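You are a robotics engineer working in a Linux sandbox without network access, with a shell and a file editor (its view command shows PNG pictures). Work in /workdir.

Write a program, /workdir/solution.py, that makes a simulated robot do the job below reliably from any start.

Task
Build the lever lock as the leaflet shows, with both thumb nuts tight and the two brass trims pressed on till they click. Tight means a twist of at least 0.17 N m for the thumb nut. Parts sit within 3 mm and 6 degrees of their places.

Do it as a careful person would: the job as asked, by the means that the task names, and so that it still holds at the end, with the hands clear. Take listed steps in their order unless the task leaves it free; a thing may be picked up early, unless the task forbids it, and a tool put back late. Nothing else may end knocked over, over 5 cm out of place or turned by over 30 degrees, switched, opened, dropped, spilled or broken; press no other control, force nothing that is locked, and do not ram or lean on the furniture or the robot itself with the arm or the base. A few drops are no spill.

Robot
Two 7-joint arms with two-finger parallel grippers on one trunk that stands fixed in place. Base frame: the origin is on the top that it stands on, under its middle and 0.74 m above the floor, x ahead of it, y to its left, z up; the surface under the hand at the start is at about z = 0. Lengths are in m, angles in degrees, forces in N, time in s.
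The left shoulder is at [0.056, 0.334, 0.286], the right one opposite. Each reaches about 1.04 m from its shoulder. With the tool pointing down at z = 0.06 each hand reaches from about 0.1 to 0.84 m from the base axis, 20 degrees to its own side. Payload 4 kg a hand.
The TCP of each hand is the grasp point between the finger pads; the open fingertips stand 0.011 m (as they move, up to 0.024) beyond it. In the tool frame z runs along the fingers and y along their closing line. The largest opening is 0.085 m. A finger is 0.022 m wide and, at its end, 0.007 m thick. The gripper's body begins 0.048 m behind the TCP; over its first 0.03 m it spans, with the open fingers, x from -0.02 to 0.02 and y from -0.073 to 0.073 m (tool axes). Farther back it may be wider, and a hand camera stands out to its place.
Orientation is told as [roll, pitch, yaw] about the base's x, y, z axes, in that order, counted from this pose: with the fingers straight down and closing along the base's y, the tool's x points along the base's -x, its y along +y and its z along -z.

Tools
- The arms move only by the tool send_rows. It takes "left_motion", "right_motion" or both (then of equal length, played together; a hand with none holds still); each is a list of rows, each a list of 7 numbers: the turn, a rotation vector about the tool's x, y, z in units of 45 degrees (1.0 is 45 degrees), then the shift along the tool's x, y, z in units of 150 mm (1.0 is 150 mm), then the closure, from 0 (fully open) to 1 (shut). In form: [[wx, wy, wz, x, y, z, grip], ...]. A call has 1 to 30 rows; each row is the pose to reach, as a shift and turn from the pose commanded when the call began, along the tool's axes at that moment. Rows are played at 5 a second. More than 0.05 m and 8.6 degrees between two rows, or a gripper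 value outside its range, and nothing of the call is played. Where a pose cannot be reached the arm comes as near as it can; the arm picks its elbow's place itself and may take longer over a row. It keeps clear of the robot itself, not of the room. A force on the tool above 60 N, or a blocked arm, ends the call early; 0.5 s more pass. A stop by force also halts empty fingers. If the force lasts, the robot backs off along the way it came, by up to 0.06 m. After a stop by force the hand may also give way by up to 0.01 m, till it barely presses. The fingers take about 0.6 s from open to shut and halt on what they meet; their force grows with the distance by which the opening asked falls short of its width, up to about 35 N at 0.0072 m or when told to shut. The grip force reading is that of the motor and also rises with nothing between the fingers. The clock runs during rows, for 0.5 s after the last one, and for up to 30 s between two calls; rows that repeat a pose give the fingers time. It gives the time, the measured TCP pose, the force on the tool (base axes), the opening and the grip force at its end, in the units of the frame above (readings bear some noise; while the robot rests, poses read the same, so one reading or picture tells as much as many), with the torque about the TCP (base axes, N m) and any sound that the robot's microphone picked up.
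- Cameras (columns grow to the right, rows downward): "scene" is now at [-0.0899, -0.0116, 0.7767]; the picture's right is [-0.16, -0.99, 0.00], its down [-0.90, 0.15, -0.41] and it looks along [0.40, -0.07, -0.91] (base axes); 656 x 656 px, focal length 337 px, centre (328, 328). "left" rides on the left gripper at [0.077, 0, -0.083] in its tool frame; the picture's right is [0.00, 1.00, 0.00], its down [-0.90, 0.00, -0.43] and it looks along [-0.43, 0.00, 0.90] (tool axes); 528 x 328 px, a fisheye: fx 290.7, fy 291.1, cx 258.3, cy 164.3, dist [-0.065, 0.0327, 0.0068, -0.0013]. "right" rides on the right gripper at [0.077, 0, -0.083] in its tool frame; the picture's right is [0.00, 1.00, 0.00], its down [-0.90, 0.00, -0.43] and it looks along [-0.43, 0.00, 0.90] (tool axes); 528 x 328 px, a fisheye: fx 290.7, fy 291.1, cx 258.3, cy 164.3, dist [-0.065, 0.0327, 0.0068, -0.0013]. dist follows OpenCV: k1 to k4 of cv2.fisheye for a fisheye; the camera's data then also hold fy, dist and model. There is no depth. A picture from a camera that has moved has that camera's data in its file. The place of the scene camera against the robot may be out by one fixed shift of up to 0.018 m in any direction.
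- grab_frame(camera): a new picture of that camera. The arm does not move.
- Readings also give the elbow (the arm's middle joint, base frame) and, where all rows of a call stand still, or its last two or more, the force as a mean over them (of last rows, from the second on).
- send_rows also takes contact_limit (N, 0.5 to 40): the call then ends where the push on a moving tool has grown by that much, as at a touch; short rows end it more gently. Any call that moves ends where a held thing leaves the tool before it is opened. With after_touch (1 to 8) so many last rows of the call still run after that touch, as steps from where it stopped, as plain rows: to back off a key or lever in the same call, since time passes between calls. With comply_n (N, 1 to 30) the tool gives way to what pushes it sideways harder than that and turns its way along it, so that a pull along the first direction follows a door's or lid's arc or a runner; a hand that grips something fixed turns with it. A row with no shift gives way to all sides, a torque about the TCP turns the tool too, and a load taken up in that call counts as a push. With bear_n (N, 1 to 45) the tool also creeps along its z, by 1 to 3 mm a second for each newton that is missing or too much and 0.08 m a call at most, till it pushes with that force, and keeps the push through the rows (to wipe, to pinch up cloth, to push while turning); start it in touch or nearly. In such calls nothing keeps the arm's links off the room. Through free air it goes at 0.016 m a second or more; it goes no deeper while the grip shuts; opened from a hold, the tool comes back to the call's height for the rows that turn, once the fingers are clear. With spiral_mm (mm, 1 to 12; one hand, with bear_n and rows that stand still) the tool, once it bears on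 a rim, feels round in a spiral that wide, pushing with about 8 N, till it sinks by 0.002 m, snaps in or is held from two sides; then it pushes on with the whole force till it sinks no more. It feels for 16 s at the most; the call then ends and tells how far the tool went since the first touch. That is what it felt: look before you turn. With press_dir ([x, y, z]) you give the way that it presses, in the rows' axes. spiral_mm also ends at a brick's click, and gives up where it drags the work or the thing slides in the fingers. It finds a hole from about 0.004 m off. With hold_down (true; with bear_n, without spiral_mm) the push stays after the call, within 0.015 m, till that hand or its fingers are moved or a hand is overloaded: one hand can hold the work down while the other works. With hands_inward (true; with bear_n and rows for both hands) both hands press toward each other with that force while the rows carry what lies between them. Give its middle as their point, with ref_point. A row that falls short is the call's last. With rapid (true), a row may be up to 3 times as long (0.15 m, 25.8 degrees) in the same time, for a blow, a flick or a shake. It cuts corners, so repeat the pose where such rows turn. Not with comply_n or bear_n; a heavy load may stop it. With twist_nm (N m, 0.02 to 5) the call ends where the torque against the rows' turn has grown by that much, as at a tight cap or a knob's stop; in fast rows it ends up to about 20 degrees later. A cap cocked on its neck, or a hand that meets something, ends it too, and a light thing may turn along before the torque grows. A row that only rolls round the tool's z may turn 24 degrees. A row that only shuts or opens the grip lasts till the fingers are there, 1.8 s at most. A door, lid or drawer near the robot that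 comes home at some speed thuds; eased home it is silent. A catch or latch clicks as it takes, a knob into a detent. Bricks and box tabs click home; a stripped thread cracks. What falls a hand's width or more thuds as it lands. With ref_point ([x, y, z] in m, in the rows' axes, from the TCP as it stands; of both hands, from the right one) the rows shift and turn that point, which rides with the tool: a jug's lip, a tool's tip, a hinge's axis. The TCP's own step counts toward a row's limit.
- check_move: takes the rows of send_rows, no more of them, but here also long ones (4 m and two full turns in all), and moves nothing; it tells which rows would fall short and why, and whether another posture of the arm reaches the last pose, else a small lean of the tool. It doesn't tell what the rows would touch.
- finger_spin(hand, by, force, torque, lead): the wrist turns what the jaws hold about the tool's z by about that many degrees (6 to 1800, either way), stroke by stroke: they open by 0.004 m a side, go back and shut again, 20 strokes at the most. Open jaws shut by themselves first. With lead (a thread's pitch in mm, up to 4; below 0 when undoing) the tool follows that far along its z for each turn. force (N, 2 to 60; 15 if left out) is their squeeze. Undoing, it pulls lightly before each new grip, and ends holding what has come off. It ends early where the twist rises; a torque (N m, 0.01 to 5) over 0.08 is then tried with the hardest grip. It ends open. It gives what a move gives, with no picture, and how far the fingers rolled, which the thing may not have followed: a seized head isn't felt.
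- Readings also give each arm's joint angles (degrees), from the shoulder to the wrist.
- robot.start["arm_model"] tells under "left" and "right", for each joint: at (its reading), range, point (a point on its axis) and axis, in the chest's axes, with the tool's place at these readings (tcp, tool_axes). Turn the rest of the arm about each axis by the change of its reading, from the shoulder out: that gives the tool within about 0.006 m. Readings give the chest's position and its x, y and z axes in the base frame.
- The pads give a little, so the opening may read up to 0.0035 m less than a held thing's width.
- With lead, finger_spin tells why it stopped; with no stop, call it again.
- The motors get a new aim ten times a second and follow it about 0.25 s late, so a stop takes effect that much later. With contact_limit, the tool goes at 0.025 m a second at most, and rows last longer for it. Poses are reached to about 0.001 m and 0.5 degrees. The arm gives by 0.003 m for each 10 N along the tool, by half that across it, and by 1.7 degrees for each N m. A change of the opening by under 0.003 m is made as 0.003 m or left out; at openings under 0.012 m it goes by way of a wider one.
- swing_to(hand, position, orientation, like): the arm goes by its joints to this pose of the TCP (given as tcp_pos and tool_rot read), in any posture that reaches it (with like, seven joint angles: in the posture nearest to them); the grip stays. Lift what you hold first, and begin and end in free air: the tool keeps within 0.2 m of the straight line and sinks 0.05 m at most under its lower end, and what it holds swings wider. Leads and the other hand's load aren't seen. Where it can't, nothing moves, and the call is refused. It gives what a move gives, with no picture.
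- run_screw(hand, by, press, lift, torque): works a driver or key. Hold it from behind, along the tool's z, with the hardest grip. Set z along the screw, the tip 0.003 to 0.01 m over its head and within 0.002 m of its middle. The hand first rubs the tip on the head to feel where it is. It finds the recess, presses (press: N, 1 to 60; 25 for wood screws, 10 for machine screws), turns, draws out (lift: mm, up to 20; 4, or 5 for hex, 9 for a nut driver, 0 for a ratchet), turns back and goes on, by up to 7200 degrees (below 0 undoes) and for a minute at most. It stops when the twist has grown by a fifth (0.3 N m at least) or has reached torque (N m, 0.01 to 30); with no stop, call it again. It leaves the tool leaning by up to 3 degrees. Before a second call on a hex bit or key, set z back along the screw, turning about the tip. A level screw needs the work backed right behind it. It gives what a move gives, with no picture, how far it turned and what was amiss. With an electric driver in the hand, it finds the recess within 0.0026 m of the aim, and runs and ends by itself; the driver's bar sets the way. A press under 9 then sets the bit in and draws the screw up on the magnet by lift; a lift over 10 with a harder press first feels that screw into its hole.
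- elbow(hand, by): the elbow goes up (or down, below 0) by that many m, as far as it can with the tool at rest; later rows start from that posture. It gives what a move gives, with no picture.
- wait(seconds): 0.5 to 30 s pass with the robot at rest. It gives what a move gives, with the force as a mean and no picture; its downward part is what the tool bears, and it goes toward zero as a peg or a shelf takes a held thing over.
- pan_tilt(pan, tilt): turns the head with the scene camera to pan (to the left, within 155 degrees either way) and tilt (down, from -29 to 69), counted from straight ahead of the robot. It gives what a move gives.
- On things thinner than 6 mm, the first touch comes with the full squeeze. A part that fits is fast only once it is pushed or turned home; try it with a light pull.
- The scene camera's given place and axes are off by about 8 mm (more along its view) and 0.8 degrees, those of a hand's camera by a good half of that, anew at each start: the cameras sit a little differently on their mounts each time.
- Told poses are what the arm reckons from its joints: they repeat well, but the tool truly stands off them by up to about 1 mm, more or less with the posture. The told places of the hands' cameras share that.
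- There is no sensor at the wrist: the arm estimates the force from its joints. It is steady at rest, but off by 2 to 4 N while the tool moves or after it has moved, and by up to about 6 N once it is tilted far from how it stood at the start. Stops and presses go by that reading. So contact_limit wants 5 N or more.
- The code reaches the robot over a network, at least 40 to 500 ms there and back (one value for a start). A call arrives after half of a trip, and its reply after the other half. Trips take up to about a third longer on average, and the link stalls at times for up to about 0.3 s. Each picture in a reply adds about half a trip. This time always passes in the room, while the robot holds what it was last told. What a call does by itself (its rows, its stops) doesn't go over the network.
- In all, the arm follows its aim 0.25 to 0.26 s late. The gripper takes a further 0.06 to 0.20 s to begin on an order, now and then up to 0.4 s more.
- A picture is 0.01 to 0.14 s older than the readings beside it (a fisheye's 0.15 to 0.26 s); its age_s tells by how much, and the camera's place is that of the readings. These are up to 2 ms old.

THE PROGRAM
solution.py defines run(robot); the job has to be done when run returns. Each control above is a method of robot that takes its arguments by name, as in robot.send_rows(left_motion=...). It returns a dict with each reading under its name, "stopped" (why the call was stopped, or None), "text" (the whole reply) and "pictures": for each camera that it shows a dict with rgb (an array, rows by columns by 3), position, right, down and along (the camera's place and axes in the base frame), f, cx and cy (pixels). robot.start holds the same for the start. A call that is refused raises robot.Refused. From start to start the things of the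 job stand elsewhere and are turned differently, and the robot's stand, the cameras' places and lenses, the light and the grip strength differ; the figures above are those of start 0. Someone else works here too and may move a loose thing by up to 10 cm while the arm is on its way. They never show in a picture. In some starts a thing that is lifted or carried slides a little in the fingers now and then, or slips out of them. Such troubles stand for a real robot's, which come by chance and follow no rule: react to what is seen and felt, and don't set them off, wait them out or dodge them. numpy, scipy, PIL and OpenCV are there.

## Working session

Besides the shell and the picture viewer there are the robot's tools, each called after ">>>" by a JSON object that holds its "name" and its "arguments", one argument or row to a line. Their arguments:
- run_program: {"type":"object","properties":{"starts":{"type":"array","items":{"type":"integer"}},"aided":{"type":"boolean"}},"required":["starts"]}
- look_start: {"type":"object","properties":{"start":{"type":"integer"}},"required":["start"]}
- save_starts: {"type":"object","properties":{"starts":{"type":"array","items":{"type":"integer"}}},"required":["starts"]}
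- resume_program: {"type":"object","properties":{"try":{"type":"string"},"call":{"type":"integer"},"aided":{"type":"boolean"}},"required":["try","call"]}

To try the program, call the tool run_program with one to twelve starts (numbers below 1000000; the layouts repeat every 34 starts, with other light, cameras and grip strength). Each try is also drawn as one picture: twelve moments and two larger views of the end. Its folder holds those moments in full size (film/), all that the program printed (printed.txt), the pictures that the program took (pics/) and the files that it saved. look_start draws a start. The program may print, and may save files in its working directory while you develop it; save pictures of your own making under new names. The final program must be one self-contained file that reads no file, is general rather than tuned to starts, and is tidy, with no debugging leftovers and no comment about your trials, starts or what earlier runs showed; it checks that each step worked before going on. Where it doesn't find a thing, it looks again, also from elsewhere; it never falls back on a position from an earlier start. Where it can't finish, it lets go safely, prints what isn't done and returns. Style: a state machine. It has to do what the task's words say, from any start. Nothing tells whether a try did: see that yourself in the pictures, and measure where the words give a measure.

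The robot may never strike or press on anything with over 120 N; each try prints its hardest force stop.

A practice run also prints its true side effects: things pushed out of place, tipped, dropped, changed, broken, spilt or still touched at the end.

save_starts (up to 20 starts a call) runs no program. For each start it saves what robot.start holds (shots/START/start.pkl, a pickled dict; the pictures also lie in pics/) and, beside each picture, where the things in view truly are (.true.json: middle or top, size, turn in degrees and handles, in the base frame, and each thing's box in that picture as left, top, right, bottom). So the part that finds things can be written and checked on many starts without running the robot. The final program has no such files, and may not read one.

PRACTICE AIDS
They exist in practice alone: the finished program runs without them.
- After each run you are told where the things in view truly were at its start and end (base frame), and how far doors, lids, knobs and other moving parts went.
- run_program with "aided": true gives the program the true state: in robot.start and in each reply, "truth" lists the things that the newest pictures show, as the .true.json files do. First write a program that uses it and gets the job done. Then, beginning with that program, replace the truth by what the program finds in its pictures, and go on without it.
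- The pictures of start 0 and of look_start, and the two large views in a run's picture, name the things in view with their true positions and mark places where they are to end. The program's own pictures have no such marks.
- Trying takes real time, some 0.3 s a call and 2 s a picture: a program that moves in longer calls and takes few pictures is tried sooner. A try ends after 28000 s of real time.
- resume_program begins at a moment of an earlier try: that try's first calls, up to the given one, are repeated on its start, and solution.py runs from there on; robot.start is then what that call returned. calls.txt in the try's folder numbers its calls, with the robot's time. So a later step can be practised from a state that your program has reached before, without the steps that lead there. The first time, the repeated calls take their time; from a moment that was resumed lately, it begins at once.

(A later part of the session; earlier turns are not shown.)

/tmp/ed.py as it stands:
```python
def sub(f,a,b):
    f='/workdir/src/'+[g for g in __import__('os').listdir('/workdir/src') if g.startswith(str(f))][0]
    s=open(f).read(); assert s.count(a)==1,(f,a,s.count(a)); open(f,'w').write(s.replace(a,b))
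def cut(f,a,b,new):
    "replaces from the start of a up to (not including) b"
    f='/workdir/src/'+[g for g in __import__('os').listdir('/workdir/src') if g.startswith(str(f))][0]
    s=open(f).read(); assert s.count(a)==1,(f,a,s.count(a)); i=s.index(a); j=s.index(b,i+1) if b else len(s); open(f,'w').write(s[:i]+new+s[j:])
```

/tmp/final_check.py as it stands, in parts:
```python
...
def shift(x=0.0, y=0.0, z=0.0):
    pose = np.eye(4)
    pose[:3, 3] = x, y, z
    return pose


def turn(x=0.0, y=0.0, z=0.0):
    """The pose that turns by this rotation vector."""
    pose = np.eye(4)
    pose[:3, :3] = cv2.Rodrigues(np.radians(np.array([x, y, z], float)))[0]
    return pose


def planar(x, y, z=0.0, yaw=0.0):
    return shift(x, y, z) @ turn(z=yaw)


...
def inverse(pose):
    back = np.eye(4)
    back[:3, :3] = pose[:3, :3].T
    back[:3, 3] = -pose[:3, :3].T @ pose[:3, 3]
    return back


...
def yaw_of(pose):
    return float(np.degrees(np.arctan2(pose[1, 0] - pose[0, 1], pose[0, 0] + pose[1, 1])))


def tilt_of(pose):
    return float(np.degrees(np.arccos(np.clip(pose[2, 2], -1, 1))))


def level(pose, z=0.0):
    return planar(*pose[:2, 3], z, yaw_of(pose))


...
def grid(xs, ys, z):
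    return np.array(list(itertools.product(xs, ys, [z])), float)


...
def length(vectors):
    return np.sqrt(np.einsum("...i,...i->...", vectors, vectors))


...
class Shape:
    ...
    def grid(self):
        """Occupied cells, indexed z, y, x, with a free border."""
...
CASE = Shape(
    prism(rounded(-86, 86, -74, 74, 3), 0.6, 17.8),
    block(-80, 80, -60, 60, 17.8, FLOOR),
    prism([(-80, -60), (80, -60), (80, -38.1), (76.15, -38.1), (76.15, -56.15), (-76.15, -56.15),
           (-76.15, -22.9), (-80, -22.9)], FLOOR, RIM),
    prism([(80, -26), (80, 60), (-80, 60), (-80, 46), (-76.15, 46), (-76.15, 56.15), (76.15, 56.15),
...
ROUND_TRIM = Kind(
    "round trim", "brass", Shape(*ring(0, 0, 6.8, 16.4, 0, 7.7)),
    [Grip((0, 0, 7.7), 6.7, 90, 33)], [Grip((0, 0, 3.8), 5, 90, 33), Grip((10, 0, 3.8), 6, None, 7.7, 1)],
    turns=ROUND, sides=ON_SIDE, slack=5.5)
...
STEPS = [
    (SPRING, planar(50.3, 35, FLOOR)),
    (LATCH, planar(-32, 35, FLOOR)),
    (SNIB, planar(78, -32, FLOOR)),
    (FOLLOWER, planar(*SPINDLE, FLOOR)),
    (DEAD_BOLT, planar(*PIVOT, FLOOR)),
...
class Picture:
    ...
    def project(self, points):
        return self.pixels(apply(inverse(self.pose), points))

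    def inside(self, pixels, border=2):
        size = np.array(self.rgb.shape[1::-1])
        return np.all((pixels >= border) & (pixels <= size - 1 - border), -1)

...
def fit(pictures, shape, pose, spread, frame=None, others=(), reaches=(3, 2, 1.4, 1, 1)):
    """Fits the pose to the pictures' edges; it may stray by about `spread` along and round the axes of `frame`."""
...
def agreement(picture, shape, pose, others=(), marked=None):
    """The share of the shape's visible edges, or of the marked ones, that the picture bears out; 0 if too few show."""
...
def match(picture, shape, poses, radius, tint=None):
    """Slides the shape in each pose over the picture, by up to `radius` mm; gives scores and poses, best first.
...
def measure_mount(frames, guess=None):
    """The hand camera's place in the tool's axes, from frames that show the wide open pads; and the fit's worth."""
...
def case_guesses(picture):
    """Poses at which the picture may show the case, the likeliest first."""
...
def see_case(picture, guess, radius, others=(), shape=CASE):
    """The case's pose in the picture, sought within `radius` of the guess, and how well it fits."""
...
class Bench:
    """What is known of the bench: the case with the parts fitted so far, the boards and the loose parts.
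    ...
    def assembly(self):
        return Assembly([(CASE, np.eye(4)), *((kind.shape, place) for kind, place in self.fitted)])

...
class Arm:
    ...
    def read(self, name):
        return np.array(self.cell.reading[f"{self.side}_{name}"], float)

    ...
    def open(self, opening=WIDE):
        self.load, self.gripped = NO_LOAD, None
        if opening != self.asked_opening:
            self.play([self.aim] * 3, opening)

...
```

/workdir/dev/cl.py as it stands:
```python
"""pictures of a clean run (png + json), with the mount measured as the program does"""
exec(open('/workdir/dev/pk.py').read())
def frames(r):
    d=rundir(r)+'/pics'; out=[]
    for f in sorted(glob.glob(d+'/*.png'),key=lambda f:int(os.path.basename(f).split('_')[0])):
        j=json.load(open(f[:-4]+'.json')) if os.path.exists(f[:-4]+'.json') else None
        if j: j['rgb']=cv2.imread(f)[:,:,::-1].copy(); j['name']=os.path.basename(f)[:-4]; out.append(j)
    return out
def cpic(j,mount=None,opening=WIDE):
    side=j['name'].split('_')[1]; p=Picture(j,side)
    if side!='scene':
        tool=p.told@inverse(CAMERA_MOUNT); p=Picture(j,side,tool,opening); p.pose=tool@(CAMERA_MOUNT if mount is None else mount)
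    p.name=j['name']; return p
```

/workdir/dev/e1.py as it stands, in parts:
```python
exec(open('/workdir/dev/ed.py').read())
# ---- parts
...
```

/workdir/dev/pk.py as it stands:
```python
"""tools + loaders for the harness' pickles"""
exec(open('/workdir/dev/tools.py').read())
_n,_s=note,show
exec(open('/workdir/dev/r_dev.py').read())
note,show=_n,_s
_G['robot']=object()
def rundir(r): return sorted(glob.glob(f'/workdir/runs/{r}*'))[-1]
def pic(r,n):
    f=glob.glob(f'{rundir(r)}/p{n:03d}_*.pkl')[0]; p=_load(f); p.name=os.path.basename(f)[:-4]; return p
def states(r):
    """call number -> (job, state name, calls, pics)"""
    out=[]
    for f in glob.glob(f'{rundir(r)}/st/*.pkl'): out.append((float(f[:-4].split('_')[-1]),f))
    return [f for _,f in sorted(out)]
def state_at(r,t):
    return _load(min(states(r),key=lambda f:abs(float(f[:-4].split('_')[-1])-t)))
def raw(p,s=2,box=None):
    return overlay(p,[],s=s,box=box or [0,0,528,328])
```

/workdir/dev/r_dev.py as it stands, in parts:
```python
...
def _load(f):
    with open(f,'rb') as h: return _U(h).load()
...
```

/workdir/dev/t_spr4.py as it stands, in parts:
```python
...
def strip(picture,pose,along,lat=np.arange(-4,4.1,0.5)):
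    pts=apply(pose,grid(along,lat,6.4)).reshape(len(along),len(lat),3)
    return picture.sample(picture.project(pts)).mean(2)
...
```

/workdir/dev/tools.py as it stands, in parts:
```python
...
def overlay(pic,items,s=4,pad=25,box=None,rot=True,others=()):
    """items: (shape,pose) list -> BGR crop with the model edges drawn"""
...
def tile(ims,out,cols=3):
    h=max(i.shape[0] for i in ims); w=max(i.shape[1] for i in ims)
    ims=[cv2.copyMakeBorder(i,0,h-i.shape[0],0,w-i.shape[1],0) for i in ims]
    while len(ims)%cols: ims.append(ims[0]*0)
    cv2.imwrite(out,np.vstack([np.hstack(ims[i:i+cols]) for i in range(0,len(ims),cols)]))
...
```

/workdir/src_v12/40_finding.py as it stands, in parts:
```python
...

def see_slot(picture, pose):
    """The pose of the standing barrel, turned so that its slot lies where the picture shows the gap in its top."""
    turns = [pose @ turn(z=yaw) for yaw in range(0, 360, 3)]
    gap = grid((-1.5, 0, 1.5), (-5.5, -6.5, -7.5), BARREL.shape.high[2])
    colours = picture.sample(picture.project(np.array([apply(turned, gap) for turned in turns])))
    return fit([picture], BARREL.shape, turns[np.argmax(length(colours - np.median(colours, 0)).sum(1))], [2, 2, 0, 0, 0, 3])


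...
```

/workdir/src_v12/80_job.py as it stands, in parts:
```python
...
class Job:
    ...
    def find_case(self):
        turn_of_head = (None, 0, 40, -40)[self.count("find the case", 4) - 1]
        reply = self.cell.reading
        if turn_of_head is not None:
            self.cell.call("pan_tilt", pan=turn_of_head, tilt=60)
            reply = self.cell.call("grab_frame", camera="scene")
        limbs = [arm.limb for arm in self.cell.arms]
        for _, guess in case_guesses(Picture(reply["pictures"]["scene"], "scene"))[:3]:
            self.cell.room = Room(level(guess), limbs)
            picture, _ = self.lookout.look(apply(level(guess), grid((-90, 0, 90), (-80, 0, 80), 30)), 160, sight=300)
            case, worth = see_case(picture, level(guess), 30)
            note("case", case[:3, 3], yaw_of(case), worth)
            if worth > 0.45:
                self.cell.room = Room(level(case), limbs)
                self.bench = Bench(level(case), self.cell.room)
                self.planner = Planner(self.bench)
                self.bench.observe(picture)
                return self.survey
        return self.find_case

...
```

View /workdir/v/m.png

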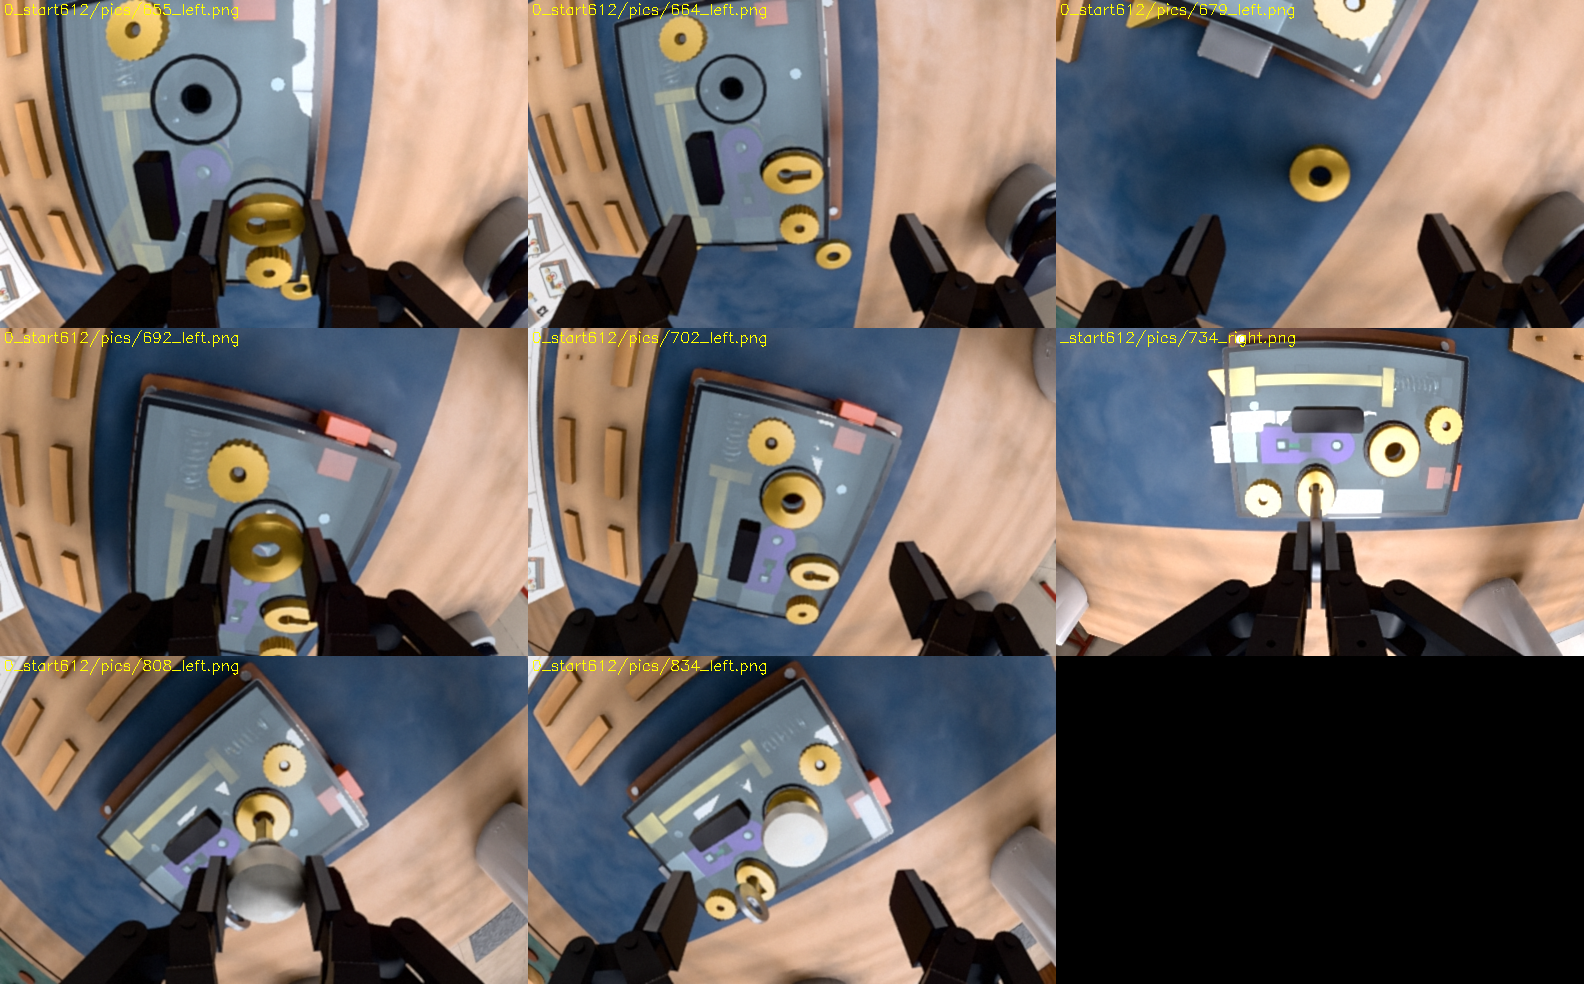

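```bash
cd /workdir && cat > /tmp/t612.py <<'E'
exec(open('/workdir/dev/cl.py').read())
CP={611:(410,-7,0),612:(293,-110,-90),614:(243,340,-90),615:(293,390,-90),616:(410,-7,0),617:(293,289,-90),625:(193,90,-90),626:(293,289,-90)}
ims=[]
for s,(x,y,a) in CP.items():
    F=frames(f'040_start{s}'); M={}
    for side in ('left','right'):
        fr=[];m=None
        for j in [j for j in F if j['name'].endswith(side)][:4]:
            mm,w=measure_mount([*fr,j],m)
            if w>0.62: m=mm; fr.append(j)
        M[side]=m
    c0=planar(x,y,0,a); b=Bench(c0,None); b.fitted=list(STEPS[:17]); place=STEPS[17][1]; out=[]
    for j in F[-16:]:
        p=cpic(j,M[j['name'].split('_')[1]]); p.fingers=[]
        uv=p.project((c0@place)[:3,3]); d=length(p.eye-(c0@place)[:3,3])
        if not p.inside(uv,25) or d>215: continue
        c,w=see_case(p,c0,0,[(ROUND_TRIM.shape,c0@place)],b.assembly())
        T=fit([p],ROUND_TRIM.shape,c@place,[0.1,0.1,2,1,1,0],others=[(k.shape,c@q) for k,q in b.fitted])
        g=agreement(p,ROUND_TRIM.shape,T); e=inverse(c@place)@T
        if g>0.45: out.append('%s z%.2f t%.1f g%.2f'%(j['name'],e[2,3],tilt_of(e),g))
        if s==612 and g>0.3 or s in (614,616) and g>0.45: ims.append(overlay(p,[],s=4,box=[int(uv[0])-45,int(uv[1])-40,int(uv[0])+45,int(uv[1])+40]))
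    print(s,' | '.join(out))
tile(ims,'/workdir/v/a.png',4)
E
python /tmp/t612.py
```

```text
611 1205_left z0.51 t1.3 g0.63 | 1210_left z0.45 t1.4 g0.65 | 1215_left z0.35 t1.2 g0.66 | 1220_left z0.35 t1.3 g0.59 | 1261_left z0.21 t0.9 g0.76 | 1285_left z-0.03 t0.4 g0.51
612 702_left z1.07 t1.0 g0.79 | 734_right z1.11 t0.5 g0.84 | 796_left z-0.23 t0.9 g0.77 | 808_left z-0.15 t0.9 g0.61
614 686_left z1.29 t0.3 g0.85 | 758_right z1.63 t2.1 g0.67
615 699_left z1.41 t1.0 g0.52 | 730_left z0.40 t1.7 g0.72 | 779_left z0.06 t0.9 g0.72
616 651_left z1.79 t1.1 g0.80 | 682_left z-0.22 t1.2 g0.80 | 725_left z-0.14 t1.0 g0.62
617 773_left z0.83 t1.2 g0.82 | 804_right z0.63 t0.7 g0.80 | 846_right z0.75 t0.4 g0.65
625 689_right z0.68 t0.7 g0.47 | 721_right z-0.67 t0.5 g0.77 | 770_left z-0.35 t1.3 g0.69
626 749_left z0.92 t1.2 g0.90 | 781_right z1.10 t0.6 g0.83 | 825_right z1.27 t1.1 g0.71
```

View /workdir/v/a.png

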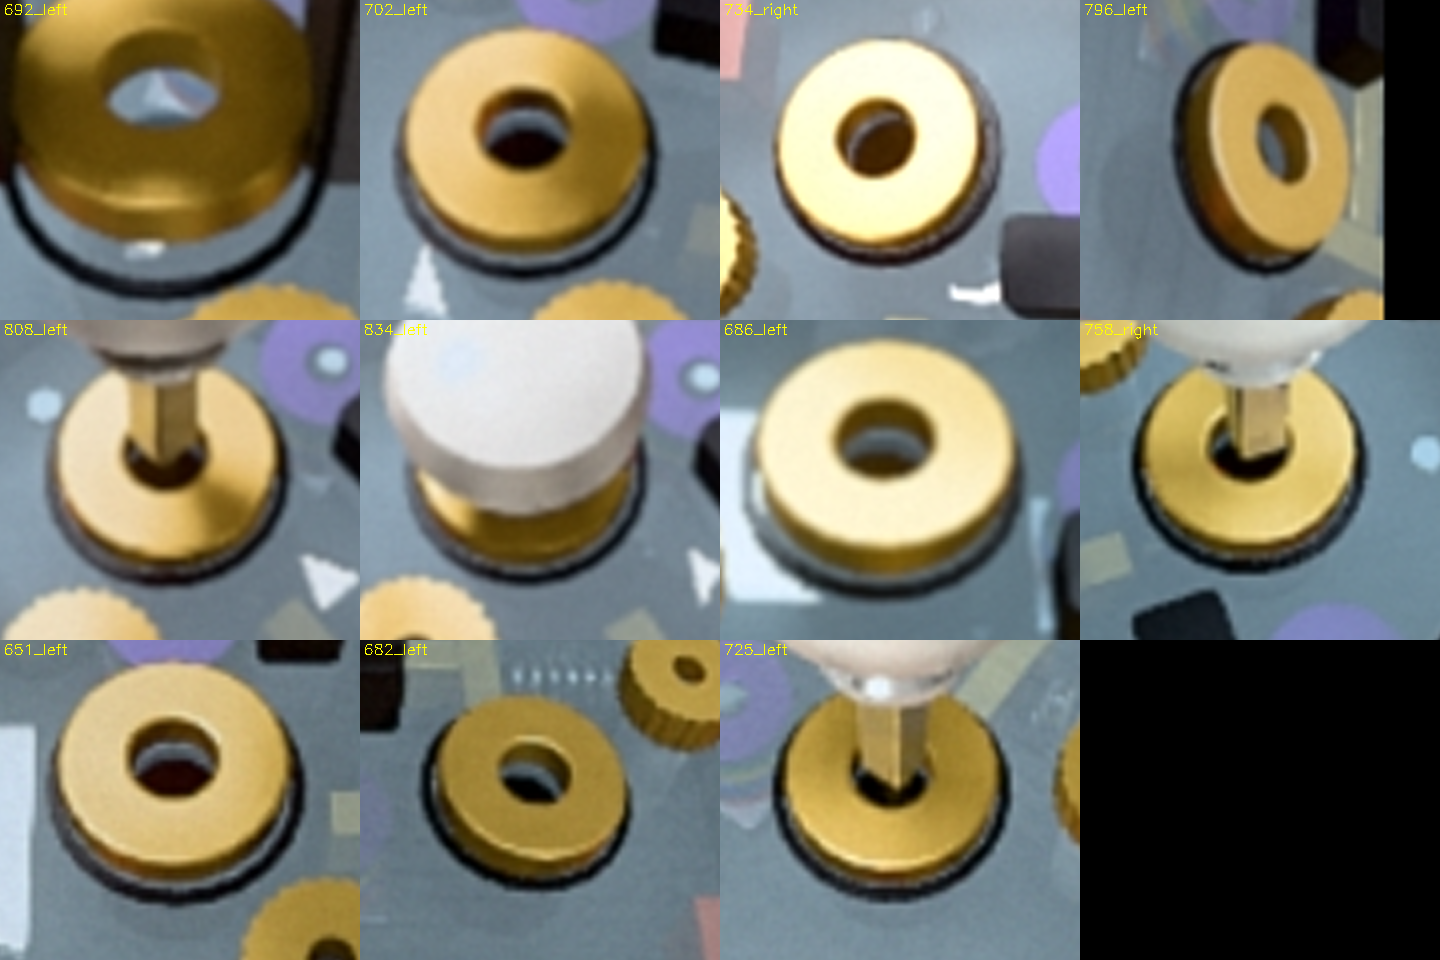

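```bash
cd /workdir; cat > /tmp/tc.py <<'E'
import glob,json,re,numpy as np
np.set_printoptions(precision=1,suppress=True,linewidth=200)
for d in sorted(glob.glob('/workdir/runs/03[79]_*')):
    L=open(d+'/log.txt').read().split('\n')
    c=[int(l.split()[0]) for l in L if '>> centre' in l]
    if not c: continue
    e=[int(l.split()[0]) for l in L if '>> release 19' in l][-1]
    A={a[0]:a for a in map(json.loads,open(d+'/aims.txt'))}
    ks=[k for k in sorted(A) if c[-1]-1<=k<=e]
    F=np.array([A[k][6] for k in ks]); F-=F[0]
    lag=np.array([np.array(A[k][4])[:3,3]-np.array(A[k][3])[:3,3] for k in ks])
    ins=[l for l in L if ' insert [' in l][-1].split('insert')[1]
    tw=[float(l.split()[4]) for l in L if '~centre' in l]
    print(d[-3:],ins,'| Fz',F[1,2].round(1),F[2:,2].min().round(1),F[2:,2].max().round(1),'lat',np.hypot(*F[2:,:2].T).max().round(1),'lag z',lag[2:,2].mean().round(1),'tw',np.ptp(tw).round(2) if tw else None,len(tw),[l.split('centred')[1] for l in L if 'centred' in l])
E
python /tmp/tc.py; grep -h " case \[" runs/0[23]*/log.txt | awk '{print $NF}' | sort -n | tr '\n' ' '
```

```text
510  [-0.16 0.12 -0.87] [-1.70 -1.80 2.70] | Fz 2.6 0.9 5.2 lat 2.8 lag z 1.1 tw 0.56 8 [' -3.84']
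512  [-0.62 0.23 0.55] [0.30 -1.10 4.60] | Fz 2.2 1.5 4.6 lat 2.2 lag z 2.5 tw 0.55 13 [' 3.30']
513  [0.16 -0.30 0.58] [-1.10 -0.90 3.30] | Fz 0.1 -1.4 0.4 lat 2.6 lag z -0.0 tw 0.5 12 [' 2.62']
514  [0.15 -0.01 0.08] [-1.00 0.10 5.90] | Fz 3.2 1.1 4.0 lat 2.3 lag z 2.0 tw 0.46 12 [' 2.37']
515  [-0.33 0.18 -0.16] [-3.30 -0.40 0.70] | Fz 2.1 1.1 3.2 lat 3.9 lag z 1.8 tw 0.62 12 [' 1.81']
520  [0.38 -0.02 0.59] [-5.60 -0.80 5.70] | Fz 2.2 -1.0 2.3 lat 3.8 lag z 2.5 tw 0.55 11 [' 0.45']
523  [0.11 0.04 -1.09] [0.00 0.50 1.40] | Fz 2.0 0.0 4.8 lat 3.5 lag z 0.8 tw 0.44 12 [' 2.18']
524  [-0.09 0.43 0.13] [-0.10 -2.00 4.40] | Fz 2.4 1.0 2.5 lat 1.6 lag z 2.0 tw 0.78 12 [' 1.54']
526  [-0.34 0.03 0.83] [-1.00 -2.30 3.50] | Fz 1.2 -0.5 1.6 lat 2.6 lag z 2.7 tw 0.71 12 [' 1.55']
528  [-0.39 -0.07 -0.44] [-0.20 0.60 5.50] | Fz 3.7 2.8 5.8 lat 4.0 lag z 1.6 tw 0.56 11 [' 0.47']
579  [0.00 0.20 -0.09] [0.20 -1.10 5.60] | Fz 4.1 0.3 4.5 lat 2.4 lag z 1.8 tw 0.53 12 [' 1.80']
584  [-0.37 0.02 0.13] [-1.10 -2.20 5.70] | Fz 4.9 2.6 6.0 lat 3.8 lag z 2.1 tw 0.55 12 [' 1.96']
585  [-0.05 -0.15 0.66] [1.60 -1.00 0.00] | Fz 0.1 -1.8 0.5 lat 2.3 lag z -0.1 tw 0.71 12 [' 1.65']
586  [0.21 -0.07 0.04] [0.70 -1.40 6.60] | Fz 2.9 1.0 2.7 lat 1.5 lag z 2.0 tw 0.68 14 [' 4.56']
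587  [-0.33 0.34 -1.00] [0.00 -1.00 -0.90] | Fz 1.6 2.1 5.1 lat 2.3 lag z 1.0 tw 0.61 6 [' -6.69']
589  [-0.21 0.39 0.22] [-1.30 0.30 5.50] | Fz 3.1 3.0 4.2 lat 2.8 lag z 2.1 tw 0.58 12 [' 1.87']
590  [-0.11 0.23 -0.19] [-2.20 -0.70 2.90] | Fz 1.2 -0.7 4.5 lat 3.1 lag z 1.7 tw 0.5 10 [' -0.76']
595  [-0.17 0.56 1.04] [-0.20 -0.40 -1.00] | Fz -0.9 -1.1 0.7 lat 4.6 lag z -0.0 tw 0.58 11 [' 0.66']
603  [-0.23 0.23 0.04] [-2.00 0.10 4.50] | Fz 4.5 1.9 4.9 lat 3.3 lag z 2.0 tw 0.7 11 [' 0.24']
607  [-0.39 0.69 -0.07] [-0.30 0.20 3.10] | Fz 0.4 -3.7 0.2 lat 3.0 lag z -0.0 tw 0.59 12 [' 1.93']
608  [-0.03 0.40 -0.30] [-0.10 -3.00 3.50] | Fz 1.9 1.2 4.3 lat 2.8 lag z 1.8 tw 0.5 10 [' -0.96']
609  [0.19 -0.16 -0.13] [-0.90 -1.50 5.10] | Fz 2.5 0.9 3.4 lat 2.7 lag z 1.8 tw 0.75 12 [' 1.72']
0.31 0.31 0.36 0.37 0.37 0.37 0.45 0.47 0.66 0.66 0.69 0.69 0.69 0.69 0.70 0.70 0.70 0.70 0.71 0.71 0.71 0.71 0.71 0.72 0.72 0.72 0.72 0.72 0.72 0.73 0.73 0.73 0.73 0.73 0.73 0.73 0.73 0.74 0.74 0.74 0.74 0.74 0.74 0.74 0.74 0.74 0.74 0.74 0.74 0.75 0.75 0.75 0.75 0.75 0.75 0.75 0.75 0.76 0.76 0.76 0.76 0.76 0.76 0.76 0.76 0.76 0.76 0.76 0.76 0.76 0.76 0.76 0.76 0.76 0.76 0.76 0.76 0.76 0.77 0.77 0.77 0.77 0.77 0.77 0.77 0.77 0.77 0.77 0.77 0.77 0.77 0.77 0.77 0.77 0.77 0.78 0.78 0.78 0.78 0.78 0.78 0.78 0.78 0.78 0.78 0.78 0.78 0.78 0.79 0.79 0.79 0.79 0.79 0.79 0.79 0.79 0.79 0.79 0.79 0.79 0.79 0.79 0.79 0.79 0.79 0.79 0.79 0.79 0.80 0.80 0.80 0.80 0.80 0.80 0.80 0.80 0.80 0.80 0.80 0.80 0.81 0.81 0.81 0.81 0.81 0.81 0.82 0.82 0.83 65.53] 69.29] 69.30] 69.37] 69.82] 70.12] 71.70] 73.32] 73.36] 73.50] 74.60] 74.72] 75.07] 76.50] 77.94] 83.45] 83.45] 104.80] 
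```

```bash
cd /workdir && cat dev/ed.py; grep -n "see_case" src/*.py; nproc; grep -h " case \[" runs/0[23]*/log.txt | wc -l; for f in runs/0[23]*/log.txt; do grep " case \[" $f | awk -v f=$f '$NF<0.6{print f,$0}'; done; ls runs/*/p001_find_case.pkl | wc -l; cat > /tmp/moves.py <<'E'
import glob,re
n=0;m=0
for d in sorted(glob.glob('/workdir/runs/03[1345789]_*')+glob.glob('/workdir/runs/02[89]_*')):
    try: L=open(d+'/log.txt').read().split('\n')
    except: continue
    n+=1; out=[]; plan=None; trouble=False
    for i,l in enumerate(L):
        if ' plan ' in l: plan=' '.join(l.split()[3:5])
        if 'close look' in l:
            w=float(l.split()[4]); v=[float(x) for x in re.findall(r'\[(.*?)\]',l)[0].split()]
            if w<0.27 or abs(v[0])+abs(v[1])>12: out.append(plan)
    m+=bool(out)
    if out: print(d[-3:],out,end='; ')
print(n,m)
E
python /tmp/moves.py
```

```text
def sub(f,a,b):
    f='/workdir/src/'+[g for g in __import__('os').listdir('/workdir/src') if g.startswith(str(f))][0]
    s=open(f).read(); assert s.count(a)==1,(f,a,s.count(a)); open(f,'w').write(s.replace(a,b))
def cut(f,a,b,new):
    "replaces from the start of a up to (not including) b"
    f='/workdir/src/'+[g for g in __import__('os').listdir('/workdir/src') if g.startswith(str(f))][0]
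    s=open(f).read(); assert s.count(a)==1,(f,a,s.count(a)); i=s.index(a); j=s.index(b,i+1) if b else len(s); open(f,'w').write(s[:i]+new+s[j:])
src/40_finding.py:147:def see_case(picture, guess, radius, others=(), shape=CASE):
src/40_finding.py:443:            case, _ = see_case(picture, self.case, 0, [(kind.shape, self.case @ place)], self.assembly())
src/80_job.py:64:            case, worth = see_case(picture, level(guess), 30)
src/80_job.py:307:        case, borne_out = see_case(picture, self.bench.case, 0, [(self.kind.shape, arm.tool @ held)], self.bench.assembly())
2
167
runs/030_start315/log.txt 2 16s case [406.07 -7.25 0.27] 0.03 0.45
runs/030_start315/log.txt 4 17s case [407.23 -7.25 0.63] 0.02 0.47
runs/039_start590/log.txt 2 12s case [405.80 -6.85 0.61] 0.15 0.37
runs/039_start590/log.txt 4 13s case [406.13 -6.68 0.90] 0.17 0.36
runs/039_start590/log.txt 6 15s case [400.00 -6.62 0.56] -179.87 0.31
runs/039_start590/log.txt 10 25s case [405.89 -6.66 0.76] 0.17 0.37
runs/039_start590/log.txt 12 26s case [405.91 -6.86 0.54] 0.20 0.37
runs/039_start590/log.txt 14 28s case [399.83 -6.74 0.48] -179.92 0.31
134
219 ['spring left', 'follower right', 'follower right']; 231 ['follower left', 'follower left']; 233 ['latch bolt']; 234 ['dead bolt']; 235 ['snib left']; 237 ['knob left']; 273 ['thumb nut']; 284 ['clear plate']; 285 ['sleeve right']; 300 ['snib right']; 344 ['round trim', 'round trim']; 358 ['sleeve right']; 377 ['dead bolt']; 393 ['latch bolt']; 399 ['sleeve left']; 435 ['yellow lever']; 438 ['red lever']; 439 ['latch bolt']; 440 ['follower right']; 441 ['sleeve right']; 459 ['spring right']; 520 ['follower left']; 523 ['latch bolt', 'latch bolt']; 584 ['sleeve left']; 586 ['green lever']; 587 ['follower left']; 603 ['spring left']; 607 ['latch bolt']; 82 28
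```

```bash
cd /workdir && cp -r src src_v12_bak 2>/dev/null; ls -d src_v*; python - <<'E'
exec(open('/workdir/dev/ed.py').read())
cut(40,'def see_case(picture, guess, radius','def see_slot','''def see_case(picture, guess, others=(), shape=CASE):
    """The case's pose in the picture, next to the guess, and how well it fits."""
    for spread in ([5, 5, 3, 0.5, 0.5, 3], [2, 2, 1, 0.3, 0.3, 1]):
        guess = fit([picture], shape, guess, spread, others=others)
    return guess, agreement(picture, shape, guess, others)


def spot_case(picture, guess):
    """Like `see_case`, from a rough guess. The case also fits, though worse, when it is off by a wall's thickness."""
    for radius in 35, 12:
        guess = match(picture, CASE, [guess @ turn(z=yaw) for yaw in np.linspace(-0.3, 0.3, 11) * radius], radius)[0][1]
    return max((see_case(picture, guess @ shift(*aside)) for aside in grid((-4, 0, 4), (-4, 0, 4), 0)), key=lambda seen: seen[1])


''')
sub(40,'see_case(picture, self.case, 0, [','see_case(picture, self.case, [')
sub(80,'see_case(picture, self.bench.case, 0, [','see_case(picture, self.bench.case, [')
sub(80,'see_case(picture, level(guess), 30)','spot_case(picture, level(guess))')
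sub(80,'if worth > 0.45:','if worth > (0.55 if turn_of_head is None else 0.45):')
E
cat > /tmp/tcase.py <<'E'
exec(open('/workdir/dev/cl.py').read())
CP=[(293,-110,-90),(193,90,-90),(243,340,-90),(293,289,-90),(293,390,-90),(410,-7,0)]
rng=np.random.default_rng(int(sys.argv[1])); bad=0;ws=[];es=[];t0=time.time()
fs=sorted(glob.glob('/workdir/runs/*/p001_find_case.pkl'))[int(sys.argv[1])::2]
for f in fs:
    try: p=_load(f)
    except Exception as e: continue
    l=[l for l in open(os.path.dirname(f)+'/log.txt') if ' case [' in l]
    if not l: continue
    xy=np.array(l[-1].split('[')[1].split(']')[0].split(),float)[:2]
    x,y,a=min(CP,key=lambda c:length(np.array(c[:2])-xy)); T=planar(x,y,0,a)
    for _ in range(2):
        ang=rng.uniform(0,6.28); r=rng.uniform(15,32)
        c,w=spot_case(p,planar(x+r*np.cos(ang),y+r*np.sin(ang),0,a+rng.normal()*2)); e=length((c-T)[:2,3]); ws.append(w); es.append(e)
        if e>2.2 or w<0.62: print(f[14:26],c[:3,3],yaw_of(c),w,e)
print(len(ws),np.min(ws),np.percentile(es,[50,95,100]),(time.time()-t0)/len(ws))
E
(OMP_NUM_THREADS=1 python /tmp/tcase.py 0 & OMP_NUM_THREADS=1 python /tmp/tcase.py 1; wait)
```

```text
src_v1
src_v10
src_v11
src_v12
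src_v12_bak
src_v2
src_v3
src_v4
src_v5
src_v6
src_v7
src_v8
src_v9
027_start181 [250.43  55.29   0.35] -90.09095735580489 0.18336127164324825 67.10049680760822
027_start181 [171.25  40.44   0.08] -103.55882108377794 0.08702851612389369 54.11984206343987
027_start188 [249.88  55.16  -0.37] -89.90012737253181 0.19940893026305231 66.70606944206992
027_start188 [198.46  56.37   0.23] -91.82703400185328 0.15253869737182923 34.070672298113024
027_start190 [240.45 106.37   0.1 ] -85.5203763682544 0.14908077176349888 50.195384986432884
027_start190 [218.76  81.97   0.31] -105.95024782593583 0.16335243855215137 26.97840582175484
027_start192 [218.38 146.45   0.26] -90.18990201675149 0.19943050160258247 61.89137035385058
027_start192 [218.36 146.34   0.13] -90.15736927094707 0.20087553895335514 61.78115573118278
030_start307 [131.31 117.42   0.06] -89.88971306291221 0.16266613038457864 67.51450837588051
030_start307 [213.82  57.65   0.53] -91.87700247633659 0.12226898933267173 38.4712752767559
030_start309 [130.79 105.52   0.75] -97.39173119798457 0.1588281567385854 64.11266654868683
030_start309 [206.96  95.21   0.6 ] -89.12354018250763 0.4128709699400009 14.906083528974762
030_start311 [202.83  37.4   -0.02] -77.11544140505531 0.11748671162946397 53.51452549964651
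030_start311 [198.04  30.04   0.01] -79.81889985422326 0.12482182122907869 60.17033226560876
030_start315 [195.9  127.09  -0.38] -90.83996116900006 0.23107930229094664 37.20840633351191
030_start315 [195.08 126.99   0.01] -91.10003754965115 0.22662668916583711 37.05035475661832
134 0.08702851612389369 [ 0.75 56.24 67.51] 1.216304076251699
027_start174 [207.75 115.92  -0.37] -90.52583108217836 0.1973562809657822 29.825585551380794
027_start174 [207.22 115.93  -0.7 ] -90.42849627821796 0.200548106424709 29.57077667498296
027_start189 [222.2   97.86  -0.  ] -96.50557169436519 0.0 30.23608200323663
027_start189 [223.38  97.55   0.  ] -95.61709383026107 0.0 31.302623651044097
027_start193 [214.82 127.97  -0.32] -90.63770355629106 0.165893903273644 43.796359232834234
027_start193 [214.95 127.79   0.36] -91.55758674400943 0.1709905094088641 43.707493071307894
030_start306 [176.   114.5    0.97] -94.0986398293385 0.2380561338487836 29.818295428839814
030_start306 [223.23  58.1   -0.21] -87.74812766370198 0.14000841162948083 43.952394994774465
030_start308 [202.79 128.43   1.26] -90.36159019053169 0.15324916217691342 39.660776022817736
030_start308 [202.77 128.42   1.28] -90.30387939074517 0.15336008560154935 39.64206487762472
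030_start314 [202.38 121.72  -0.42] -97.51801350429507 0.15696348046319514 33.077972259488185
030_start314 [176.65  66.76   0.69] -96.04372252580227 0.17432138833447447 28.416435644286896
134 0.0 [ 0.68 30.61 43.95] 1.2736110224652646
```

```bash
cd /workdir && diff -r src_v12 src_v12_bak && rm -r src_v12_bak; sed -i "s/if ' case \[' in l\]/if l.split()[2:3]==['case']]/" /tmp/tcase.py; (OMP_NUM_THREADS=1 python /tmp/tcase.py 0 & OMP_NUM_THREADS=1 python /tmp/tcase.py 1; wait); cat > /tmp/t610b.py <<'E'
exec(open('/workdir/dev/cl.py').read())
F={j['name']:j for j in frames('040_start610')}
m,w=measure_mount([F['000_right'],F['003_right']])
g=case_guesses(cpic(F['000_scene']))[0][1]
c,w=spot_case(cpic(F['003_right'],m),level(g)); print('610',c[:3,3],w)
E
python /tmp/t610b.py
```

```text
134 0.6508618546959081 [0.68 1.36 1.67] 1.29027397597014
134 0.6903143105170152 [0.72 1.58 1.87] 1.2927743819222521
610 [411.27  -7.42  -0.65] 0.7620701867280367
```

```bash
cd /workdir && grep -h -o "heard:.*" runs/0[23]*/text.txt | sort | uniq -c | sort -rn | head; for f in runs/03[3-9]*/text.txt; do grep -c "heard:.*snap" $f; done | sort | uniq -c; grep -h "heard: snap" runs/0[23]*/log.txt | wc -l; python - <<'E'
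import glob
for f in sorted(glob.glob('/workdir/runs/0[23]*/log.txt')):
    st=None
    for l in open(f):
        if '>>' in l: st=l.split('>>')[1].strip()
        if 'heard: snap' in l and st not in ('press 16','press 17'): print(f[14:26],st,end='; ')
E
grep -n "sounds\|pressed\|poked" src/*.py
```

```text
    192 heard: snap
     24 heard: thud
      1 heard: thud, thud
      1 heard: pop
      6 0
     47 2
192
src/60_arm.py:145:        self.room, self.sounds = None, set()
src/60_arm.py:154:        self.sounds.update(line[6:].strip() for line in reply["text"].splitlines() if line.startswith("heard:"))
src/80_job.py:15:        self.entry, self.gauged, self.placed, self.pressed = 0.0, 0.0, False, False
src/80_job.py:16:        self.tries, self.poked, self.flaws = collections.Counter(), [], []
src/80_job.py:338:        self.cell.sounds.discard("snap")
src/80_job.py:420:        self.placed, self.pressed = self.plan.final, self.kind in TRIMS and "snap" in self.cell.sounds
src/80_job.py:438:        if self.settle(place if kind in FELT or self.pressed else self.bench.sits([self.arm.look()], kind, place)):
src/80_job.py:450:        return self.press if self.kind in TRIMS and not self.pressed else self.note_done
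src/80_job.py:455:        arm, tool = next((poke for poke in pokes if all(apart(poke[1], old)[1] > 55 for old in self.poked[-3:])), pokes[0])
src/80_job.py:460:        self.cell.sounds.discard("snap")
src/80_job.py:461:        self.poked.append(tool)
src/80_job.py:465:        while "snap" not in self.cell.sounds and length(arm.read("ft_force")) < 53 and touch[2, 3] - arm.aim[2, 3] < 32:
src/80_job.py:469:        note("press", self.cell.sounds, arm.read("ft_force"), (arm.tool - tool)[:3, 3], 180 - tilt_of(tool))
src/80_job.py:472:        if "snap" not in self.cell.sounds:
src/80_job.py:473:            if len(self.poked) < 8:
src/80_job.py:482:        self.bench.maybe_inside = self.placed = self.pressed = False
src/80_job.py:484:        for notes in self.tries, self.poked, self.planner.failed, self.planner.tumbled:
src/80_job.py:542:        if "pop" in self.cell.sounds:
```

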